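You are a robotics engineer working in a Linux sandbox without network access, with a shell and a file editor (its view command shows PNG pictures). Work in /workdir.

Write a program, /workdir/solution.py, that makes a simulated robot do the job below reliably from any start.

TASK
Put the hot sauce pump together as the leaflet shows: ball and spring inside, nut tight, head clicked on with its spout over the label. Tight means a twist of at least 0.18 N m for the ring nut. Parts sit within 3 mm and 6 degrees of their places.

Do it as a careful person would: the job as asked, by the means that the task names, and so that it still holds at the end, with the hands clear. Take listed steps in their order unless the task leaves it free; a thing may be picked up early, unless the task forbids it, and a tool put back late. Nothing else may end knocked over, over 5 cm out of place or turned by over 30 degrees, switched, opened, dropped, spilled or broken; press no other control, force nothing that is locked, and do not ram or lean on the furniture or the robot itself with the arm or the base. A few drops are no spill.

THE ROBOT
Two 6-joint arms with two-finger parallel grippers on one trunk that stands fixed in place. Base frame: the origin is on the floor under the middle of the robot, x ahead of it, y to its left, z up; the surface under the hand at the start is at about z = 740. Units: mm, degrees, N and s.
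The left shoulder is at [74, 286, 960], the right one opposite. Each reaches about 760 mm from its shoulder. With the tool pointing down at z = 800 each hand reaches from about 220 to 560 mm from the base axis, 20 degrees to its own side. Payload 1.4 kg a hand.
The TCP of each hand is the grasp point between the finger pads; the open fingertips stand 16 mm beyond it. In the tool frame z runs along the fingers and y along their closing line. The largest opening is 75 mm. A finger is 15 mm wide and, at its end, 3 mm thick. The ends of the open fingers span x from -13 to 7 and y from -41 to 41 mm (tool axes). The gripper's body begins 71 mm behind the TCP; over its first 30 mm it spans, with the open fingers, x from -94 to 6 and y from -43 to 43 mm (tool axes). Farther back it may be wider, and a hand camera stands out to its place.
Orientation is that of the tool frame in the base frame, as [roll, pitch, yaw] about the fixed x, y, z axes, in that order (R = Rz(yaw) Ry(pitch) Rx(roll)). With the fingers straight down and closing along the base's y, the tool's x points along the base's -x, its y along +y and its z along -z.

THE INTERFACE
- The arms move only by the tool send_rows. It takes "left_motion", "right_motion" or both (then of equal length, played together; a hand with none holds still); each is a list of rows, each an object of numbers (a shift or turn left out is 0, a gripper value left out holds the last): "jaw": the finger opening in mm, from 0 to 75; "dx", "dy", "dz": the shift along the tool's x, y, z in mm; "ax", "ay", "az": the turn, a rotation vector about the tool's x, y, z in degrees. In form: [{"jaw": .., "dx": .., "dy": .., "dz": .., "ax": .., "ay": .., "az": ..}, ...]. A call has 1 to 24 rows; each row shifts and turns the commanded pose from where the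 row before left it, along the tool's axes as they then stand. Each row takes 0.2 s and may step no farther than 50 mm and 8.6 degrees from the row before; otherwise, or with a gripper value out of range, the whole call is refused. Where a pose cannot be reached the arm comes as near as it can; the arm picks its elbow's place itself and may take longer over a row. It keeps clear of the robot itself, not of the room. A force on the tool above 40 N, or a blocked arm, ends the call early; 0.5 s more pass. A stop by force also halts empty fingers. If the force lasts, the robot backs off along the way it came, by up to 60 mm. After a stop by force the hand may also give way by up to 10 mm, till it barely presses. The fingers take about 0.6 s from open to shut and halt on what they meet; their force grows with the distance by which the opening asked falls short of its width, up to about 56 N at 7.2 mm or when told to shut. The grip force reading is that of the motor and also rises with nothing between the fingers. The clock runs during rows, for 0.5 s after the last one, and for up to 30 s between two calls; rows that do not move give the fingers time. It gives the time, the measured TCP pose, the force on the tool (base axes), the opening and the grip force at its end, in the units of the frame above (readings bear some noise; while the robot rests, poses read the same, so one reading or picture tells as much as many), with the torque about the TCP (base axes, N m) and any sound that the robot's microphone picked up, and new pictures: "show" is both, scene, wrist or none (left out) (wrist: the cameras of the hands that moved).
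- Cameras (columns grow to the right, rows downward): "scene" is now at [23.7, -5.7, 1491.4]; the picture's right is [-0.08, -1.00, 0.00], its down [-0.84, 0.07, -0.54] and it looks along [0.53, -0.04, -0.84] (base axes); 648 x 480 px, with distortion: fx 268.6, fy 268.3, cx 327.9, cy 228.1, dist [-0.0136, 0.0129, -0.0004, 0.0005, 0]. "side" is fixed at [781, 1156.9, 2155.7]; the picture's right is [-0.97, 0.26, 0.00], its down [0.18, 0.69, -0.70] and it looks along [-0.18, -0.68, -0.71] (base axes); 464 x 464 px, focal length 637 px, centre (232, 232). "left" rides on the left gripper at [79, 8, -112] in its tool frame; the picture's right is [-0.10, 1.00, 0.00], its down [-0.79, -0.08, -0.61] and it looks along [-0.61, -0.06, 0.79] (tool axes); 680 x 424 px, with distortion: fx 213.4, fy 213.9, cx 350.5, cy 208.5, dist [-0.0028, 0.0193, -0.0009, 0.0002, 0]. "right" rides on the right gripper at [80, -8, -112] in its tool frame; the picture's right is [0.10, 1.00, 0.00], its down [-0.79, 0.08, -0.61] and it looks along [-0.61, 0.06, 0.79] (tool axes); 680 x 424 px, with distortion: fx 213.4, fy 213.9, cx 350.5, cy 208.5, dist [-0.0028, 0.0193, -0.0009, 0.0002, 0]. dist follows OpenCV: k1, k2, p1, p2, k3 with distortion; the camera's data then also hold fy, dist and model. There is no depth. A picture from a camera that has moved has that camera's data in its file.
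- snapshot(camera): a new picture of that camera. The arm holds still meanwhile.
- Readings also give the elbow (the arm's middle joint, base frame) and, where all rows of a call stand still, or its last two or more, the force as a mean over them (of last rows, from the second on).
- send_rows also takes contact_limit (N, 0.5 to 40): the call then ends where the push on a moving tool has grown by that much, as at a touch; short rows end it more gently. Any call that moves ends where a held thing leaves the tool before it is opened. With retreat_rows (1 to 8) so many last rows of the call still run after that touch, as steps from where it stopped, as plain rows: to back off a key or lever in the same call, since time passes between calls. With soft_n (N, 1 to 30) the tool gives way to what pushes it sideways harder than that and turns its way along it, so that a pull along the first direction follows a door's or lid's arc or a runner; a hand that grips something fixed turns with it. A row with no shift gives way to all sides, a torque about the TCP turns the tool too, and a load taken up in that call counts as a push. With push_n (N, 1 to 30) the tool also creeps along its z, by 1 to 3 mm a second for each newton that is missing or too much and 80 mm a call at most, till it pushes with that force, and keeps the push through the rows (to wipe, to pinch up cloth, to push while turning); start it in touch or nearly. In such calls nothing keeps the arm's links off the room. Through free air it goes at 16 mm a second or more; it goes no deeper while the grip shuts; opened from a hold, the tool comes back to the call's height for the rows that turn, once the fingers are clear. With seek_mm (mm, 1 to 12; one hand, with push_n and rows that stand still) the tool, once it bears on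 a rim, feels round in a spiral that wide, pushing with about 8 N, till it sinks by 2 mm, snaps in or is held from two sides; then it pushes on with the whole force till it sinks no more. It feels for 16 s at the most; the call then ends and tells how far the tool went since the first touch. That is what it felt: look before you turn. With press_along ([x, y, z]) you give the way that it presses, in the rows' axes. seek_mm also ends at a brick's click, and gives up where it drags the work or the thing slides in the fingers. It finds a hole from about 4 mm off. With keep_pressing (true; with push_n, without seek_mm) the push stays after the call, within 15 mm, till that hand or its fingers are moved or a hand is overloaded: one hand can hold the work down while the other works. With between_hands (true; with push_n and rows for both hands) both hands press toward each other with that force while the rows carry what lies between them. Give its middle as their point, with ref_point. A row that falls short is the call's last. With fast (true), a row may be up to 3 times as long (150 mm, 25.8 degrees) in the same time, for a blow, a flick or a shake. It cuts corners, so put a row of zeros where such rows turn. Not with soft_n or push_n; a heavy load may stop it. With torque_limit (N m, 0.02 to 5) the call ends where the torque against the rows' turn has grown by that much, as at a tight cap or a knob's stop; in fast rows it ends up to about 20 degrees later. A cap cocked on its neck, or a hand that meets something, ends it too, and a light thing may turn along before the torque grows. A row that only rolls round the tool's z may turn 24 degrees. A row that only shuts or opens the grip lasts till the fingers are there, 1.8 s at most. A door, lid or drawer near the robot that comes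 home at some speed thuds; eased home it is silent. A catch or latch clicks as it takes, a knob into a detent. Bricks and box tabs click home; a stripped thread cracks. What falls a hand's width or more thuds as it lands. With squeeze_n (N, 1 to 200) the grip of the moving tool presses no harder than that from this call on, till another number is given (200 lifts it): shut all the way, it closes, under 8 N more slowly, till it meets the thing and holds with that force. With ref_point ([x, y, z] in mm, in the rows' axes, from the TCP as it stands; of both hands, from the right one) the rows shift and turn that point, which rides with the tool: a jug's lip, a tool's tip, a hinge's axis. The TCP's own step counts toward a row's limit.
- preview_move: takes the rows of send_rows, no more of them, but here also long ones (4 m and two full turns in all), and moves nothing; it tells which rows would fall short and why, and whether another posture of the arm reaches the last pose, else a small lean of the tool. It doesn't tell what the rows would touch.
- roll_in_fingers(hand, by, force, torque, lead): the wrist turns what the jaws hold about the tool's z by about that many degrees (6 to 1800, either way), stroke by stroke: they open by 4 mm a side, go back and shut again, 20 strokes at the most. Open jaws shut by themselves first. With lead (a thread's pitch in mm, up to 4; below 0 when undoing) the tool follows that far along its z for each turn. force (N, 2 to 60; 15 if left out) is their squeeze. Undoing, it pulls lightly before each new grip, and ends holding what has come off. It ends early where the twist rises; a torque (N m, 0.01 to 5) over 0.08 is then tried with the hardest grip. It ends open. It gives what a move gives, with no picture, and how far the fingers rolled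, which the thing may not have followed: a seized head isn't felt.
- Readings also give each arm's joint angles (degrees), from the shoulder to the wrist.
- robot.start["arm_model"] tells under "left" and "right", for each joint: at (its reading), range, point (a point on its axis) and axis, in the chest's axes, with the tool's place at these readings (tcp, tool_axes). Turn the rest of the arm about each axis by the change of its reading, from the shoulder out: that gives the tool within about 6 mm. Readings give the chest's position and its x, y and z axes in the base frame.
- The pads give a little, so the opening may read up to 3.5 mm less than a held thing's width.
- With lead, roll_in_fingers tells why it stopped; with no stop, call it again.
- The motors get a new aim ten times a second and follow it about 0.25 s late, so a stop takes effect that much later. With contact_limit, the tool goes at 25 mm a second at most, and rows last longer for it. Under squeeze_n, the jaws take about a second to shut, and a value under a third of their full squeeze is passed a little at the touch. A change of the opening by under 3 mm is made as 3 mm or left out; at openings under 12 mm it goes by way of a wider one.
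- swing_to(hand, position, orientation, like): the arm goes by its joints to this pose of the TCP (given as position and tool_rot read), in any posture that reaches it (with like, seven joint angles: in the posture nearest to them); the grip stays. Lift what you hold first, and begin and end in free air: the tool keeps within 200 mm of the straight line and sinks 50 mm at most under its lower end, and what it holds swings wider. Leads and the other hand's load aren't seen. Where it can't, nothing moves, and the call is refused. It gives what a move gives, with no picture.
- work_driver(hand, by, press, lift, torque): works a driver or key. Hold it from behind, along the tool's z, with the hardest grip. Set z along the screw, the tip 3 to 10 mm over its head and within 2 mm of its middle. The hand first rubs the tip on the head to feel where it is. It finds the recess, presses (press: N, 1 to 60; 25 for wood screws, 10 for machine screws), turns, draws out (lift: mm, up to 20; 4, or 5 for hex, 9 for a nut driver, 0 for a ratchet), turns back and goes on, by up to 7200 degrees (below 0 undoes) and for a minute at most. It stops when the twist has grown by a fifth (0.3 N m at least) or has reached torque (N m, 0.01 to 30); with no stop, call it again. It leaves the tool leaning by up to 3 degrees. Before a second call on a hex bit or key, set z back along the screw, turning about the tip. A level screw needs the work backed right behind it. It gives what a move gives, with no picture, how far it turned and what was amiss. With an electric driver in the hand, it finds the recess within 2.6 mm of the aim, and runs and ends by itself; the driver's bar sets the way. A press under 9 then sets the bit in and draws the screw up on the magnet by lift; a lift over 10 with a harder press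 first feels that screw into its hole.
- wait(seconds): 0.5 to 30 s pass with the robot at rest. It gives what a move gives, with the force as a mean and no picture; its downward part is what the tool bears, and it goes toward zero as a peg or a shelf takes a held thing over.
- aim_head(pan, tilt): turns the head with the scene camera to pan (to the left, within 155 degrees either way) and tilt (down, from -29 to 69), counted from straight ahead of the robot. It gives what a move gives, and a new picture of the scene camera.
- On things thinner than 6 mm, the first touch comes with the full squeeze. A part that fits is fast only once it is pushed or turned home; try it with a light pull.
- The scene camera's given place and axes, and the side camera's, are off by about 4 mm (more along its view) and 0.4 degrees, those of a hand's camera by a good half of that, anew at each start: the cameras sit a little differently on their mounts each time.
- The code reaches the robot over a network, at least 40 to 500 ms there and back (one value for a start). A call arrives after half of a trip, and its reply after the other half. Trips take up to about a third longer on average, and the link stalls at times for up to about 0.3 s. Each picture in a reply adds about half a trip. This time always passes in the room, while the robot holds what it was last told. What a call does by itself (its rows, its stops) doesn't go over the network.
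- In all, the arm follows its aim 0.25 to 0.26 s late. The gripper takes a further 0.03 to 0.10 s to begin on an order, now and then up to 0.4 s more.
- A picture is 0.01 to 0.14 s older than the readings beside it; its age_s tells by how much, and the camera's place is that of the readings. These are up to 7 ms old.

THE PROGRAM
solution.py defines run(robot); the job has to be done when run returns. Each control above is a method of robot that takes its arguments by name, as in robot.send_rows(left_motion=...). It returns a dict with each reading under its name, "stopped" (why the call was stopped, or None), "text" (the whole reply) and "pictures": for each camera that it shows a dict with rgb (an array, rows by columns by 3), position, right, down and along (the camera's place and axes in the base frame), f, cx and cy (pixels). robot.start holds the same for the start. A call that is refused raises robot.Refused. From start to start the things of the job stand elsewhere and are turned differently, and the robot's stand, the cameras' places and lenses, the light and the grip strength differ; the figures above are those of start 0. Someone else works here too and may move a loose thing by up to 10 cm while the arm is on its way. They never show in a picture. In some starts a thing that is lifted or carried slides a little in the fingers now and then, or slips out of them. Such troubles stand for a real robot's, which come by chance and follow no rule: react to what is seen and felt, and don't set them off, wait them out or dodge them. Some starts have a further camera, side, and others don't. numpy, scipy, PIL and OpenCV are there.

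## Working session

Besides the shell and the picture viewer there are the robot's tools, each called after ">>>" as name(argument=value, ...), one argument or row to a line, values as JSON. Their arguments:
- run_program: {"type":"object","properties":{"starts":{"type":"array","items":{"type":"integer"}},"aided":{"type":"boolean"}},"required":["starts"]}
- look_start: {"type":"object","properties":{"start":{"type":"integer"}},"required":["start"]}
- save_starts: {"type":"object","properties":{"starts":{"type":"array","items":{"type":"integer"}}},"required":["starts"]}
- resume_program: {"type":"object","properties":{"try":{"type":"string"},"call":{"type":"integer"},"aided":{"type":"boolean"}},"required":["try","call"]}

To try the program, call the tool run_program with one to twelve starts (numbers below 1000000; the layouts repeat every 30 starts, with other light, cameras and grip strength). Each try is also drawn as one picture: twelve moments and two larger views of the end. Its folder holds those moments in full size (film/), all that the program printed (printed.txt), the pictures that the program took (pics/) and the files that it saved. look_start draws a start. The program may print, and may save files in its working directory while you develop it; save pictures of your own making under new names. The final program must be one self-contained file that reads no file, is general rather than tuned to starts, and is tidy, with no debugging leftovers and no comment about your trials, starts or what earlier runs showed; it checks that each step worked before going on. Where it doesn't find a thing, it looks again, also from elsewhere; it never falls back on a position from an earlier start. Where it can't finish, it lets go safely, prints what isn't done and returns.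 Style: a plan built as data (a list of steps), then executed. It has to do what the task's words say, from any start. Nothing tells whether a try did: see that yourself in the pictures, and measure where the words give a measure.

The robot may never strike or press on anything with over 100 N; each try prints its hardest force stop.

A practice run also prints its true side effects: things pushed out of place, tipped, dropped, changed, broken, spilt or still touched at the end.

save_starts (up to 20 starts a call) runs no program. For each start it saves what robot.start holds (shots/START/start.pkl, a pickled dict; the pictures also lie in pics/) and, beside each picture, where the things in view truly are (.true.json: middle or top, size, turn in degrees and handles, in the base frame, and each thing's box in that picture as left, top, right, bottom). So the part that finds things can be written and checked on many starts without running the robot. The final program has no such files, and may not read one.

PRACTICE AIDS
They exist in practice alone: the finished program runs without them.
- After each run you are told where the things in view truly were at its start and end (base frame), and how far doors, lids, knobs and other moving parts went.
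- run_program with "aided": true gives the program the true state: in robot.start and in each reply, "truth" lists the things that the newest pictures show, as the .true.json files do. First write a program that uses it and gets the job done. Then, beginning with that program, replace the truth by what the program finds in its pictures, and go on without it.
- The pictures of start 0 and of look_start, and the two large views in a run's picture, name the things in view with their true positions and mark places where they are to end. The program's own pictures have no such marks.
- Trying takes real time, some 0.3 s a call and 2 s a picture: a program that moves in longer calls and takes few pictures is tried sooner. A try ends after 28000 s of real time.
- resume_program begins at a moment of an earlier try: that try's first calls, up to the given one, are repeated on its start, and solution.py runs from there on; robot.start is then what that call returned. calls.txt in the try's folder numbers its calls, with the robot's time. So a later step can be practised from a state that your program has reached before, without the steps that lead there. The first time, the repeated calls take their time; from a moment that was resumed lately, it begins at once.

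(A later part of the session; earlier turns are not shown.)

```bash
cd /workdir && cat src/h_plan.py src/i_eyes.py
```

```text
# --------------------------------------------------------------------------- choosing grips, places and paths

HEADINGS = np.arange(0.0, 360.0, 5.0)
TILTS = np.r_[-135.0:-60:15, -60:0:10, 0:40:10, 38, 45, 50, 55, 60:136:15]
PLATFORM = Shape([Block(250, 480, 0, 895, at=frame((-80, 0, 0))), Round(70, 895, 1500)])
TABLE_FRONT = 215.0
SPOTS = np.array([(x, y, TABLE) for x in range(250, 560, 30) for y in range(-450, 361, 30)], float)
PARKED = np.array([-35.0, -10.0, 95.0, 70.0, 90.0, 0.0])
RAISED = np.array([0.0, 0.0, 72.0, 72.0, 90.0, 0.0])
HOVER = 45.0
LIFT = 35.0


@dataclass
class Move:
    """A way to take a thing and to put it down: the tool's pose on it as it is taken, and the tool's at the end."""
    cost: float = math.inf
    hand: str = None
    pinch: Pinch = None
    grip: np.ndarray = None
    tool: np.ndarray = None

    def goal(self):
        return self.tool @ inverse(self.grip)


def cheapest(moves):
    return min([Move(), *moves], key=lambda move: move.cost)


def other_hand(hand):
    return HANDS[hand == HANDS[0]]


def reach_to(hand, points):
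    return np.linalg.norm((points - SHOULDER[hand])[..., :2], axis=-1)


def is_lying(pose):
    return pose[2, 2] < 0.7


def on_table(pose):
    """The pose stood upright on the table."""
    return frame(flat(pose[:3, 3]) + TABLE * Z, swing_onto(pose[:3, 2], Z) @ pose[:3, :3])


def on_side(name):
    """The pose of a thing that lies with its middle over the origin."""
    height, tilt = KINDS[name].lying
    return frame((0, KINDS[name].height / 2, height), turn(tilt * X))


def pad_point(pinch):
    """The middle of the pads in the tool frame."""
    return np.array([np.interp(pinch.depth, (4, 10), (1.0, -2.5)), 0.0, FINGER_TIP - pinch.depth])


def grips_for(pinch):
    """Tool poses in a thing's frame, for each heading and tilt."""
    pad, axes = pad_point(pinch), pointing(HEADINGS[:, None], TILTS)
    height = np.maximum(pinch.height, pinch.floor - (axes @ (FINGER_CORNERS - pad).T)[..., 2, :].min(-1))
    return frames(height[..., None] * Z - axes @ pad, axes)


def rim_grips():
    """Tool poses in the jar's frame that take it by a wall."""
    kind, grips = KINDS[JAR], []
    pot = kind.shape.solids[0]
    half = np.array([pot.half_x, pot.half_y, 0]) - pot.wall / 2
    for out, along in ((X, Y), (-X, Y), (Y, X), (-Y, X)):
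        for share, way, tilt in itertools.product(np.arange(-0.6, 0.7, 0.2), (1, -1), (-15, 0, 15, 30, 45, 55, 65, 75)):
            axes = pointing(bearing(way * along), tilt)
            grips.append(frame(half * (out + share * along) + kind.pinch.height * Z - axes @ pad_point(kind.pinch), axes))
    return np.array(grips)


def wide_opening(pinch):
    return min(OPEN, pinch.width + max(26, 42 - pinch.width))


def thing_spheres(name, pose):
    """Spheres that cover a thing at this pose."""
    kind = KINDS[name]
    if name == LID:
        spheres = [(x, y, 8, 14) for x in (-46, -23, 0, 23, 46) for y in (-66, -44, -22, 0, 22, 44, 66)]
    elif name == JAR:
        spheres = [(x, y, z, 13) for x in np.linspace(-44, 44, 5) for y in np.linspace(-64, 64, 7) for z in (10, 35, 100)]
    elif name == HEAD:
        spheres = [(0, 0, 15, 20)] + [(0, y, 14, 14) for y in (-30, -52, -74, -94)]
    else:
        r = min(kind.radius, kind.height / 2)
        ring = spokes(6) * (kind.radius - r) if kind.radius > r + 3 else np.zeros((1, 3))
        spheres = [(x, y, z, r) for x, y, _ in ring for z in np.linspace(r, kind.height - r, int(kind.height / r))]
    spheres = np.array(spheres, float)
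    return np.c_[carry(pose, spheres[:, :3]), spheres[:, 3]]


def room_around(spheres, obstacles):
    """The least distance from the spheres to the obstacles."""
    return min([math.inf] + [(shape.distance(carry(inverse(pose), spheres[:, :3])) - spheres[:, 3]).min()
                             for shape, pose, _ in obstacles])


def spaced(hand, stops, pace=26.0):
    """Postures on the way through the stops, a row's length apart."""
    path = [stops[0]]
    for a, b in zip(stops, stops[1:]):
        fine = tool_pose(hand, a + np.linspace(0, 1, 9)[:, None] * (b - a))
        steps = np.abs([gap(p, q) for p, q in zip(fine, fine[1:])]).sum(0)
        count = math.ceil(max(norm(steps[:3]) / pace, norm(steps[3:]) / 6.5, np.abs(b - a).max() / 7))
        path += [a + (b - a) * (i + 1) / count for i in range(count)]
    return np.array(path + [stops[-1]])


class Planner:
    def __init__(self, world):
        self.world = world

    def obstacle(self, name, pose=None):
        """A thing's shape, pose and outer radius."""
        kind = KINDS[name]
        return kind.shape, self.world.pose(name) if pose is None else pose, math.hypot(kind.radius, kind.height)

    def obstacles(self, without=None):
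        standing = [name for name in self.world.standing() if name != without]
        return [(PLATFORM, np.eye(4), math.inf)] + [self.obstacle(name) for name in standing]

    def clearance(self, hand, postures, spheres, obstacles, other_posture=PARKED):
        """The least distance from the arm and its spheres to the table, the obstacles and the other arm."""
        centres, radii = arm_spheres(hand, postures, spheres)
        room = centres[..., 2] - TABLE
        for shape, pose, reach in obstacles:
            near = np.linalg.norm(centres - pose[:3, 3], axis=-1) < reach + radii + 40
            if near.any():
                room[near] = np.minimum(room[near], shape.distance(carry(inverse(pose), centres[near])))
        for centre, radius in zip(*arm_spheres(other_hand(hand), other_posture, np.array([(-20, 0, -90, 125.0)]))):
            room = np.minimum(room, np.linalg.norm(centres - centre, axis=-1) - radius)
        return (room - radii).min(-1)

    def costs(self, hand, tools, rise, opening, obstacles, allowed=True):
        """The cost of each tool pose, which must also work when raised and when drawn back."""
        variants = [tools, frames(tools[..., :3, 3] + rise * Z, tools[..., :3, :3])]
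        variants += [tools @ frame(-back * Z) for back in (HOVER / 2, HOVER)]
        postures = posture_for(hand, np.stack(variants, -3))
        room = room_in_joints(postures).min(-1)
        cost = np.full(room.shape, np.inf)
        able = (room > 3.5) & allowed
        if able.any():
            spheres = hand_spheres(opening)
            spheres[spheres[:, 2] > 5, 3] -= 4
            clear = self.clearance(hand, postures[able], spheres, obstacles)
            least = np.minimum(clear.min(-1), 16)
            wrist = np.abs(postures[able][:, 0] - JOINT_ZERO)
            fair = 60 / np.minimum(room[able], 20) + wrist[:, 4] / 12 + wrist[:, 5] / 40
            fair += 40 / np.maximum(least + 0.2 * np.minimum(clear.mean(-1), 16), 1)
            cost[able] = np.where(least > 2, fair, np.inf)
        return cost

    def best_move(self, name, pose, goals, rise=LIFT, steepest=180.0):
        """The cheapest way to take a thing from a pose to one of the goals."""
        kind, obstacles, moves = KINDS[name], self.obstacles(name), []
        pinch = kind.side_pinch if is_lying(pose) else kind.pinch
        grips, opening = grips_for(pinch), wide_opening(pinch)

        def level(at):
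            return np.abs((at @ grips)[..., 2, 1]) < (0.1 if is_lying(at) else 1.0)

        for hand in HANDS:
            lean = np.degrees(np.arccos(np.clip(-(pose @ grips)[..., 2, 2], -1, 1)))
            pick = lean / 5 + self.costs(hand, pose @ grips, LIFT, opening, obstacles + [self.obstacle(name, pose)],
                                         level(pose) & (np.abs(TILTS) <= steepest) & (lean < 80))
            for goal in goals if np.isfinite(pick).any() else ():
                useful = np.isfinite(pick) if kind.symmetry else np.isfinite(pick).any(0)
                place = self.costs(hand, goal @ grips, rise, opening, obstacles, useful & level(goal))
                spun = np.indices(place.shape)[0] if kind.symmetry else np.broadcast_to(place.argmin(0), place.shape)
                total = pick + np.take_along_axis(place, spun, 0)
                i, j = np.unravel_index(total.argmin(), total.shape)
                moves.append(Move(total[i, j], hand, pinch, grips[i, j], goal @ grips[spun[i, j], j]))
        return cheapest(moves)

    def free_spots(self, name, hands, reserved=(), lying=False):
        """Lists of poses in which a thing may be put at one free place each, the handiest places first."""
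        kind, obstacles = KINDS[name], self.obstacles(name) + list(reserved)
        room = np.min([shape.distance(carry(inverse(pose), SPOTS + z * Z)) for shape, pose, _ in obstacles for z in (7, 100)], 0)
        stretch = np.min([np.abs(reach_to(hand, SPOTS) - 320) for hand in hands], 0)
        cost = np.linalg.norm(SPOTS - self.world.pose(name)[:3, 3], axis=1) / 250 + (stretch / 70) ** 2
        stance, period = (on_side(name), 360) if lying else (np.eye(4), kind.symmetry or 1)
        taken = []
        for spot in SPOTS[np.argsort(cost + 150 / np.clip(room, 1, 110))]:
            if all(norm(spot - other) > 40 for other in taken) and len(taken) < 40:
                poses = [frame(spot, turn(yaw * Z)) @ stance for yaw in np.arange(0, period, 30)]
                footprints = [thing_spheres(name, pose) for pose in poses]
                poses = [pose for pose, spheres in zip(poses, footprints)
                         if (spheres[:, 0] - spheres[:, 3]).min() > TABLE_FRONT and room_around(spheres, obstacles) > 22]
                if poses:
                    taken.append(spot)
                    yield poses

    def relay(self, name, hands, onward=lambda pose: 0.0, reserved=()):
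        """The best move to a free place near these hands; onward gives the cost of going on from there.
        A lying thing is stood up, or else laid where it can be stood up from."""
        pose = self.world.pose(name)

        def search(lying, further):
            moves = []
            for goals in self.free_spots(name, hands, reserved, lying):
                for some in [[goal] for goal in goals] if lying else [goals]:
                    move = self.best_move(name, pose, some)
                    if move.hand:
                        move.cost += min(further(move.goal()), 100.0) + 0.4 * len(moves)
                        moves.append(move)
                if sum(move.cost < 100 for move in moves) >= 4:
                    break
            return cheapest(moves)

        move = search(False, onward)
        if move.hand or not is_lying(pose):
            return move
        upright = [goals[0] for goals in itertools.islice(self.free_spots(name, hands, reserved), 5)]
        return search(True, lambda laid: self.best_move(name, laid, upright).cost)

    def resting_place(self, hand, name):
        """A pose on the table to which a hand can bring what it holds."""
        held, obstacles = self.world.nodes[name].pose, self.obstacles()
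        for lying in (False, True) if KINDS[name].lying else (False,):
            for goals in self.free_spots(name, [hand], lying=lying):
                spins = (0,) if KINDS[name].symmetry else HEADINGS
                goals = np.array([goal @ frame(axes=turn(spin * Z)) for goal in goals for spin in spins])
                costs = self.costs(hand, goals @ inverse(held), LIFT, OPEN, obstacles)
                if np.isfinite(costs.min()):
                    return goals[costs.argmin()]
        raise Trouble(f"there is no place to put the {name} down")

    def vantage(self, hand, name, tool):
        """A tool pose near this one at which the hand's camera has bare table behind the held thing."""
        nodes, obstacles, kind = self.world.nodes, self.obstacles(), KINDS[name]
        tools = frames(tool[:3, 3] + np.concatenate([r * spokes(12) for r in (50, 90, 130)]), tool[:3, :3])
        costs = self.costs(hand, tools, 0, OPEN, obstacles)
        for i, pose in enumerate(tools):
            eye, middle = (pose @ nodes[camera_of(hand)].pose)[:3, 3], carry(pose @ nodes[name].pose, kind.height / 2 * Z)
            stretch = np.linspace(1, (eye[2] - TABLE) / (eye[2] - middle[2]), 12)[:, None]
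            sight = np.c_[eye + stretch * (middle - eye), stretch * min(kind.radius + 6, 30)]
            costs[i] += norm(pose[:3, 3] - tool[:3, 3]) / 40 - min(room_around(sight, obstacles), 0) / 2
        return tools[costs.argmin()] if np.isfinite(costs.min()) else tool

    def jar_path(self):
        """The stops on the jar's cheapest way to where an arm can stand over it, and the parts in that way."""
        pose, others = self.world.pose(JAR), [name for name in self.world.standing() if name != JAR]
        body = thing_spheres(JAR, frame(axes=pose[:3, :3]))
        shifts = np.stack(np.mgrid[-480:61:15, -330:331:15], -1)
        places = pose[:3, 3] + np.dstack([shifts, np.zeros(shifts.shape[:2])])
        centres = places[:, :, None] + body[:, :3]
        room = np.array([(shape.distance(carry(inverse(at), centres)) - body[:, 3]).min(-1)
                         for shape, at, _ in map(self.obstacle, others)])
        start = np.argwhere(~shifts.any(-1))[0]
        hits = room < np.minimum(20, room[:, start[0], start[1]] - 1)[:, None, None]
        crowds = room < np.where([is_lying(self.world.pose(name)) for name in others], 130, 40)[:, None, None]
        prices = np.array([math.inf if KINDS[name].pinch is None else 1.5 + (name in BULKY) for name in others])
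        nearer, farther = np.sort([reach_to(hand, places) for hand in HANDS], 0)
        comfort = np.maximum(nearer - 350, 0) / 25 + 4 * step_up(farther, 455, 20)
        fit = (nearer > 250) & (nearer < 405) & ((centres[..., 0] - body[:, 3]).min(-1) > TABLE_FRONT)
        best = (math.inf, None, None)
        for end in np.argwhere(fit):
            for stops in ([start, end], [start, (end[0], start[1]), end], [start, (start[0], end[1]), end]):
                line = np.concatenate([np.linspace(a, b, 30) for a, b in zip(stops, stops[1:])])
                cells = line.round().astype(int)
                blocking = hits[:, cells[:, 0], cells[:, 1]].any(1) | (crowds[:, end[0], end[1]] & np.isfinite(prices) & cells.std(0).any())
                steps = 15 * np.linalg.norm(np.diff(line, axis=0), axis=1)
                length = steps @ (1 + np.maximum(nearer[cells[1:, 0], cells[1:, 1]] - 520, 0) / 40)
                cost = comfort[tuple(end)] + length / 120 + 0.6 * (length > 0) * len(stops) + prices[blocking].sum()
                if cost < best[0]:
                    best = (cost, [places[tuple(stop)] for stop in stops], list(itertools.compress(others, blocking)))
        if best[1] is None:
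            raise Trouble("the jar cannot be brought within reach")
        return best[1:]

    def best_drag(self, end):
        """The best grip on the jar's wall for sliding it toward a place, and how far that grip takes it."""
        pose, grips, pinch, moves = self.world.pose(JAR), rim_grips(), KINDS[JAR].pinch, []
        way, obstacles = flat(end - pose[:3, 3]), self.obstacles(JAR)
        levers = grips[:, :3, 3] @ pose[:3, :3].T
        awkward = np.abs(np.cross(unit(way), levers)[:, 2]) / 25 - levers @ unit(way) / 40 + 12 * (1 + grips[:, 2, 2])
        for hand in HANDS:
            cost = self.costs(hand, pose @ grips, 0, wide_opening(pinch), obstacles + [self.obstacle(JAR)])
            for share in (0.25, 0.5, 0.75, 1.0):
                there = moved(pose, share * way) @ grips
                cost = np.maximum(cost, self.costs(hand, there, 0, wide_opening(pinch), obstacles, np.isfinite(cost)))
                i = (cost + awkward).argmin()
                moves.append(Move(cost[i] + awkward[i] + 30 * (1 - share), hand, pinch, grips[i], there[i]))
        return cheapest(moves)

    def route(self, hand, start, end, opening):
        """Postures that lead from start to end, as directly as leaves room."""
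        held, spheres, obstacles = self.world.held_by(hand), hand_spheres(opening), self.obstacles()
        if held:
            spheres = np.r_[spheres, thing_spheres(held, self.world.nodes[held].pose)]
        other = self.world.posture(other_hand(hand))
        at_ends = np.minimum(self.clearance(hand, np.array([start, end]), spheres, obstacles, other), 28) - 3
        best, most = None, -np.inf
        for first, second in ((0, 0), (0.15, 0.15), (0.3, 0.3), (0.5, 0.2), (0.2, 0.5), (0.55, 0.55), (1, 1)):
            stops = [start] + [q + share * (RAISED - q) * (0, 1, 1, 1, 0.5, 0) for q, share in ((start, first), (end, second))]
            path = spaced(hand, stops + [end])
            tips = tool_pose(hand, path)[:, :3, 3]
            needed = np.minimum.reduce([np.full(len(path), 28.0)] + [
                room + 0.2 * np.linalg.norm(tips - tip, axis=1) for room, tip in zip(at_ends, tips[[0, -1]])])
            spare = (self.clearance(hand, path, spheres, obstacles, other) - needed).min()
            if spare > most:
                best, most = path, spare
            if spare >= 0:
                break
        return best[1:]


# --------------------------------------------------------------------------- looking

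TRACKING_RANGE = 430.0


class Eyes:
    def __init__(self, rig, world):
        self.rig, self.world = rig, world
        self.finger_fits = dict.fromkeys(HANDS, 0)
        self.view, self.scores, self.open_view = None, {}, {}
        for hand in HANDS:
            picture = rig.reply["pictures"][hand]
            axes = Rotation.from_matrix(np.c_[picture["right"], picture["down"], picture["along"]]).as_matrix()
            seat = inverse(rig.read_pose(hand)) @ frame(picture["position"], axes)
            world.put(camera_of(hand), world.pose(hand) @ seat, CAMERA_SEAT, hand)

    def develop(self, hand):
        """The hand's picture in the latest reply, with its own gripper left out."""
        world, opening = self.world, self.rig.width(hand)
        view = View(self.rig.reply["pictures"][hand])
        if self.finger_fits[hand] < 4 and opening > 70:
            fit = world.fit(view, hand, hand, finger_outline(opening))
            if fit.score > 0.55:
                world.absorb(hand, hand, fit)
                self.finger_fits[hand] += 1
        view.cover([carry(inverse(world.nodes[camera_of(hand)].pose), hull) for hull in gripper_hulls(opening)])
        if opening > 70:
            self.open_view[hand] = view
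        return view

    def study(self, hand, ignore=None):
        """Bring what is known up to date from the latest picture; gives the score of each thing that it should show."""
        world = self.world
        self.view, self.scores = self.develop(hand), {}
        for name in world.known():
            if world.nodes[name].parent in HANDS:
                world.loosen(name, world.slack(name, 0.06))
            if name in (LEAFLET, ignore) or norm(world.seen_from(name, camera_of(hand))[0][:3, 3]) > TRACKING_RANGE:
                continue
            fit = world.fit(self.view, hand, name)
            if fit.edges is None or fit.edges.share < 0.2:
                continue
            if fit.score < 0.68 and fit.edges.share > 0.4:
                shifted = world.fit(self.view, hand, name, slack=world.slack(name))
                if shifted.score > max(fit.score + 0.07, 0.5):
                    world.loosen(name, world.slack(name))
                    fit = shifted
            self.scores[name] = fit.score
            if fit.score > GOOD_FIT:
                world.absorb(hand, name, fit)
        return self.scores

    def look(self, hand):
        self.rig.hold(hand, show="wrist")
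        return self.study(hand)
```

```bash
cd /workdir && cat src/j_find.py src/k_scout.py
```

```text
# --------------------------------------------------------------------------- finding things
# Each picture's cue is laid over level slices above the table and averaged with the other pictures'.
# Where a slice shows the thing's cross-section, its edges are fitted to tell whether it is really there.

CELL = 3.0
WORK_AREA = np.array([(190.0, -660.0), (860.0, 560.0)])
GROUND = np.stack(np.meshgrid(*[np.arange(low, high, CELL) for low, high in WORK_AREA.T], [TABLE], indexing="ij"), -1)[:, :, 0]
SEARCH_RANGE = 680.0
LEAFLET_FROM = 560.0


def cue_image(view, cue, table_colour):
    red, green, blue = np.moveaxis(view.colour / table_colour + 0.05, -1, 0)
    if cue == "dark":
        return step_up(-np.maximum.reduce([red, green, blue]), -0.72, 0.1)
    if cue == "white":
        return step_up(np.minimum.reduce([red, green, blue]), 1.22, 0.1)
    if cue == "red":
        return step_up(1 - green / red, 0.3, 0.1) * step_up(blue / green, 0.8, 0.1)
    if cue == "blue":
        return step_up(1 - red / blue, 0.25, 0.1)
    if cue == "bench":
        return np.maximum(step_up(1 - blue / red, 0.2, 0.08), step_up(1 - np.maximum(red, blue) / green, 0.1, 0.05))
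    return step_up(view.texture, 0.55, 0.3)


def stances(name):
    """Poses in which a thing may rest over the origin, each with the heights at which to look for it."""
    kind = KINDS[name]
    yaws = np.arange(-125, -55, 2.5) if name == LEAFLET else np.arange(0, kind.symmetry or 1, 7.5)
    found = [(frame(axes=turn(yaw * Z)), kind.levels) for yaw in yaws]
    if kind.lying:
        found += [(frame(axes=turn(yaw * Z)) @ on_side(name), (round(kind.lying[0] - 2),)) for yaw in range(0, 360, 15)]
    return found


def cross_section(name, stance, level):
    """Weights that compare a slice's cells within the thing with those around it."""
    kind = KINDS[name]
    reach = int((max(kind.radius, kind.height / 2 * is_lying(stance)) + 24) / CELL)
    cells = CELL * np.stack(np.mgrid[-reach:reach + 1, -reach:reach + 1], -1)
    shape = Shape(kind.shape.solids[:1]) if name in BULKY else kind.shape
    outside = shape.distance(carry(inverse(stance), np.dstack([cells, np.full(cells.shape[:2], level)])))
    within, around = outside < 1, (outside > 7) & (outside < 17)
    return (within / within.sum()).astype(np.float32), (around / around.sum()).astype(np.float32)


def slice_at(cells, evidence):
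    """The share of the pictures that show the cue, and that show a bench, at each cell."""
    sums = np.tile((0.02, 0.0, 0.1), cells.shape[:2] + (1,))
    for view, back, images in evidence:
        ahead = carry(back, cells)
        distance = np.linalg.norm(ahead, axis=-1)
        seen = (distance < SEARCH_RANGE) & (ahead[..., 2] > 0.42 * distance)
        values = sampled(images, view.pixels(ahead[seen]))
        values[:, :2] *= values[:, 2:]
        sums[seen] += values * nearness(distance[seen])[:, None]
    return (sums[..., :2] / sums[..., 2:]).astype(np.float32)


def nearness(distance):
    return (400 / np.maximum(distance, 300)) ** 2


@dataclass
class Shot:
    hand: str
    joints: np.ndarray
    view: View


class Finder:
    def __init__(self, world):
        self.world = world

    def floors(self, name):
        """The cells of each level surface on which a thing may stand, and which of them are free."""
        world = self.world
        others = world.standing()
        floors = [(GROUND, GROUND[..., 0] > (LEAFLET_FROM if name == LEAFLET else 0))]
        for other in others:
            if KINDS[other].plate and name not in BULKY:
                pose = world.pose(other)
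                i, j = np.maximum((pose[:2, 3] - 130 - WORK_AREA[0]) // CELL, 0).astype(int)
                cells = GROUND[i:i + 87, j:j + 87] + (pose[2, 3] + KINDS[other].plate - TABLE) * Z
                floors.append((cells, KINDS[other].shape.solids[0].across(carry(inverse(pose), cells)) < 4))
        for cells, free in floors:
            for other in others:
                free &= KINDS[other].shape.distance(carry(inverse(world.pose(other)), cells + 7 * Z)) > 3.5
        return floors

    def unexplained(self, shot, cue):
        """The part of a picture that shows neither the gripper nor anything known, flat tops apart."""
        world, free = self.world, shot.view.free.copy()
        for name in world.known():
            pose, kind = inverse(world.camera_at(shot)) @ world.pose(name), KINDS[name]
            for solid in kind.shape.solids[:1 if name == BOARD else None]:
                ahead = carry(pose, Shape([solid]).edges(inverse(pose)[:3, 3], 6.0)[0])
                ahead = ahead[(ahead[:, 2] > 20) & (np.linalg.norm(ahead[:, :2], axis=1) < 6 * ahead[:, 2])]
                if len(ahead) > 2:
                    hull = cv2.convexHull(np.round(shot.view.pixels(ahead)).astype(np.int32))
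                    cv2.polylines(free, [hull], True, 0, 9)
                    if not (kind.plate and solid is kind.shape.solids[0] and cue != kind.cue):
                        cv2.fillConvexPoly(free, hull, 0)
        return free

    def evidence(self, shots, cue):
        """For each picture: its view, the base frame in its camera's, and the images of the cue, of the benches
        beside the table and of what is unexplained."""
        found = []
        for shot in shots:
            table_colour = self.table_colour(shot)
            images = [cue_image(shot.view, key, table_colour) for key in (cue, "bench")] + [self.unexplained(shot, cue)]
            found.append((shot.view, inverse(self.world.camera_at(shot)), np.dstack(images).astype(np.float32)))
        return found

    def table_colour(self, shot):
        ahead = carry(inverse(self.world.camera_at(shot)), GROUND[20:160:6, 30:-30:6])
        pixels = shot.view.pixels(ahead[shot.view.shows(ahead)])
        return np.median(sampled(shot.view.colour, pixels) if len(pixels) > 20 else shot.view.colour[:200].reshape(-1, 3), 0)

    def guesses(self, name, shots, middle, radius):
        """The likeliest poses of a thing within the radius of a place, with how well the slices match."""
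        evidence, options, peaks = self.evidence(shots, KINDS[name].cue), stances(name), []
        for cells, free in self.floors(name):
            free &= np.linalg.norm((cells - middle)[..., :2], axis=-1) < radius
            slices = {z: slice_at(cells + z * Z, evidence) for z in {z for _, levels in options for z in levels}}
            for stance, levels in options:
                match = 0.0
                for level in levels:
                    within, around = cross_section(name, stance, level)
                    match += cv2.filter2D(slices[level][..., 0], -1, within - around) / len(levels)
                match = free * (match - cv2.filter2D(slices[min(levels)][..., 1], -1, around))
                tops = np.argwhere((match == ndimage.maximum_filter(match, 9)) & (match > max(0.6 * match.max(), 0.12)))
                peaks += [(match[i, j], frame(cells[i, j]) @ stance) for i, j in tops]
        standing, lying = [], []
        for match, pose in sorted(peaks, key=lambda peak: -peak[0]):
            found = lying if is_lying(pose) else standing
            if len(found) < 4 and all(match > 0.65 * best for best, _ in found):
                if all(norm(gap(pose, other) / (25, 25, 25, 50, 50, 50)) > 1 for _, other in found):
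                    found.append((match, pose))
        return standing + lying[:3]

    def trial(self, name, pose, shots, most):
        """A copy of the world with the thing fitted to the pictures that show it best, and their mean score."""
        world = copy.deepcopy(self.world)
        world.put(name, pose, ON_TABLE)
        kind, ranked, total, weights = KINDS[name], [], 0.0, 0.05
        for shot in shots:
            ahead = inverse(world.camera_at(shot)) @ pose
            if norm(ahead[:3, 3]) < SEARCH_RANGE:
                world.revisit(shot)
                share = edges_in(shot.view, kind.shape, ahead, world.blockers(camera_of(shot.hand), name), 6.0).share
                ranked.append((share ** 2 * nearness(norm(ahead[:3, 3])), shot))
        for weight, shot in sorted(ranked, key=lambda entry: -entry[0])[:most]:
            if weight > 0.08:
                world.revisit(shot)
                fit = world.fit(shot.view, shot.hand, name)
                if fit.score > GOOD_FIT:
                    world.absorb(shot.hand, name, fit)
                total, weights = total + weight * fit.score, weights + weight
        for hand in HANDS:
            world.revisit(Shot(hand, self.world.joints[hand], None))
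        return total / weights, world

    def find(self, name, shots, middle=TABLE * Z, radius=math.inf):
        """Search the pictures for a thing that is not known; tells whether it was found."""
        guesses = self.guesses(name, shots, middle, radius)
        if name == LEAFLET and guesses:
            self.world.put(name, guesses[0][1], ON_TABLE)
            return True
        trials = [(*self.trial(name, pose, shots, 4), match) for match, pose in guesses]
        self.report(name, guesses, trials)
        trials = [trial for trial in trials if trial[0] > GOOD_FIT + 0.05]
        if trials:
            best = max(trials, key=lambda trial: trial[0] + 0.5 * trial[2])[1]
            self.world.adopt(self.trial(name, best.pose(name), shots, 12)[1])
        return bool(trials)

    def report(self, *things):
        pass

    def label_vote(self, shots):
        """Above zero if the pictures show the label on the side of the jar where it is expected, or none opposite."""
        vote = 0.0
        for side in (1, -1):
            red, weight = 0.0, 0.0
            for shot in shots:
                pose = inverse(self.world.camera_at(shot)) @ self.world.pose(JAR)
                ahead = carry(pose, LABEL * (side, side, 1))
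                facing = side * pose[:3, 1] @ unit(ahead.mean(0))
                seen = shot.view.shows(ahead)
                if facing > 0.1 and seen.sum() > 6:
                    image = cue_image(shot.view, "red", self.table_colour(shot))
                    red += facing * sampled(image, shot.view.pixels(ahead[seen])).sum() / len(seen)
                    weight += facing * seen.mean()
            vote += side * (red - 0.2 * weight) / max(weight, 1.0)
        return vote


# --------------------------------------------------------------------------- going round and searching

# Heading toward the middle, reach, height, tilt and roll of the tool for a first look over the table.
SURVEY = ((-25, 300, 1000, 2, 0), (-12, 430, 1000, 14, 15), (20, 440, 1000, 15, -10),
          (22, 260, 1000, -2, 0), (45, 420, 1000, 12, -35), (55, 330, 980, 0, 35))
OUTLOOKS = [(heading, reach, height, np.interp(reach, (300, 540), (0, 35)), roll) for heading, reach, height, roll in
            itertools.product(range(-45, 76, 15), range(220, 541, 80), (905, 990), (-55, 0, 55))]
NEARBY = 170.0


def outlook(hand, heading, reach, height, tilt, roll):
    m = MIRROR[hand]
    place = flat(SHOULDER[hand]) + reach * toward(m * heading) + height * Z
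    return posture_for(hand, frame(place, pointing(m * heading, tilt) @ turn(m * roll * Z)))


class Scout:
    def __init__(self, robot):
        self.world = World()
        self.rig = Rig(robot, self.world)
        self.eyes = Eyes(self.rig, self.world)
        self.planner = Planner(self.world)
        self.finder = Finder(self.world)
        self.last_seen = {}

    def note(self, *things):
        pass

    def travel(self, hand, posture, **options):
        rig = self.rig
        if room_in_joints(posture) < -2:
            raise Trouble(f"the {hand} arm cannot reach that far")
        rig.trim[hand] = np.zeros(6)
        rig.play(hand, self.planner.route(hand, rig.goal[hand], posture, rig.width(hand)), **options)

    def park(self, hand):
        if np.abs(self.rig.goal[hand] - PARKED).max() > 5:
            self.travel(hand, PARKED)
            self.rig.anchor(hand)

    def go_to(self, hand, pose):
        """Make way for a hand, take it to a pose and look from there."""
        self.park(other_hand(hand))
        self.travel(hand, posture_for(hand, pose))
        self.rig.anchor(hand)
        return self.settle(hand, pose, fade=8)

    def settle(self, hand, pose, ignore=None, **options):
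        """Ease to a pose in free air and look from there."""
        self.rig.ease(hand, pose, show="wrist", **options)
        self.rig.learn_sag(hand)
        return self.eyes.study(hand, ignore)

    def tour(self, stops):
        """A picture from each of these hands and postures."""
        shots = []
        for hand, posture in sorted(stops, key=lambda stop: (stop[0], stop[1][0])):
            self.park(other_hand(hand))
            if self.rig.width(hand) < OPEN - 3:
                self.rig.set_jaw(hand, OPEN)
            self.travel(hand, posture, show="wrist")
            self.eyes.study(hand)
            shots.append(Shot(hand, self.world.joints[hand], self.eyes.view))
        return shots

    def best_outlooks(self, points, count):
        """Hands and postures that between them see the points from close by and from several sides."""
        world, obstacles, stops, sight = self.world, self.planner.obstacles(), [], []
        for hand in HANDS:
            postures = np.array([outlook(hand, *entry) for entry in OUTLOOKS])
            postures = postures[room_in_joints(postures) > 5]
            for posture in postures[self.planner.clearance(hand, postures, hand_spheres(OPEN), obstacles) > 28]:
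                camera = tool_pose(hand, posture) @ world.nodes[camera_of(hand)].pose
                ahead = carry(inverse(camera), points)
                seen = self.eyes.open_view[hand].shows(ahead)
                for shape, pose, _ in obstacles:
                    back = inverse(pose)
                    seen[seen] = shape.depth(carry(back, camera[:3, 3]), carry(back, points[seen])) < 0.5
                stops.append((hand, posture))
                sight.append(seen * np.minimum(230 / np.linalg.norm(ahead, axis=1), 1) ** 2)
        chosen, sight, wanted = [], np.array(sight), np.ones(len(points))
        places = np.array([tool_pose(*stop)[:3, 3] for stop in stops])
        for _ in range(count):
            best = (sight @ wanted).argmax()
            chosen.append(stops[best])
            wanted = wanted * (1 - 0.7 * sight[best])
            sight[np.linalg.norm(places - places[best], axis=1) < 70] *= 0.1
        return chosen

    def lose(self, name):
        """Note that a thing is not where it was thought to be."""
        self.last_seen[name] = self.world.pose(name)[:3, 3]
        self.world.forget(name)

    def locate(self, name):
        """Unless a thing is known, look for it: round its last place, then all over the table."""
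        searches = [(self.last_seen[name], NEARBY, 5)] if name in self.last_seen else []
        searches += [(self.world.pose(BOARD)[:3, 3], NEARBY, 5)] if BOARD in self.world.known() and not searches else []
        shots = []
        for middle, radius, count in searches + [(TABLE * Z, math.inf, 14)]:
            if name not in self.world.known():
                cells = GROUND[:170:10, ::10].reshape(-1, 3) + 20 * Z
                cells = cells[np.linalg.norm((cells - middle)[:, :2], axis=1) < 0.7 * radius]
                shots += self.tour(self.best_outlooks(cells, count)) if len(cells) else []
                self.identify(name, shots, middle, radius)
        if name not in self.world.known():
            raise Trouble(f"the {name} is nowhere to be seen")

    def identify(self, name, shots, middle=TABLE * Z, radius=math.inf):
        if self.finder.find(name, shots, middle, radius) and name == JAR:
            vote = self.finder.label_vote(shots)
            if abs(vote) < 0.1:
                sides = carry(self.world.pose(JAR), [(0, -85, 65), (0, 85, 65)])
                vote = self.finder.label_vote(shots + self.tour(self.best_outlooks(sides, 4)))
            self.note("label vote", vote)
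            if vote < 0:
                self.world.nodes[JAR].pose = self.world.pose(JAR) @ frame(axes=turn(180 * Z))

    def survey(self):
        rig = self.rig
        for hand in HANDS:
            rig.anchor(hand)
            rig.play(hand, spaced(hand, [rig.goal[hand], np.r_[PARKED[0], RAISED[1:]]]))
            self.park(hand)
        shots = self.tour([(hand, outlook(hand, *entry)) for hand in HANDS for entry in SURVEY])
        for name in KINDS:
            if name not in self.world.known():
                self.identify(name, shots)
        for name in KINDS:
            if KINDS[name].pinch:
                self.locate(name)
```

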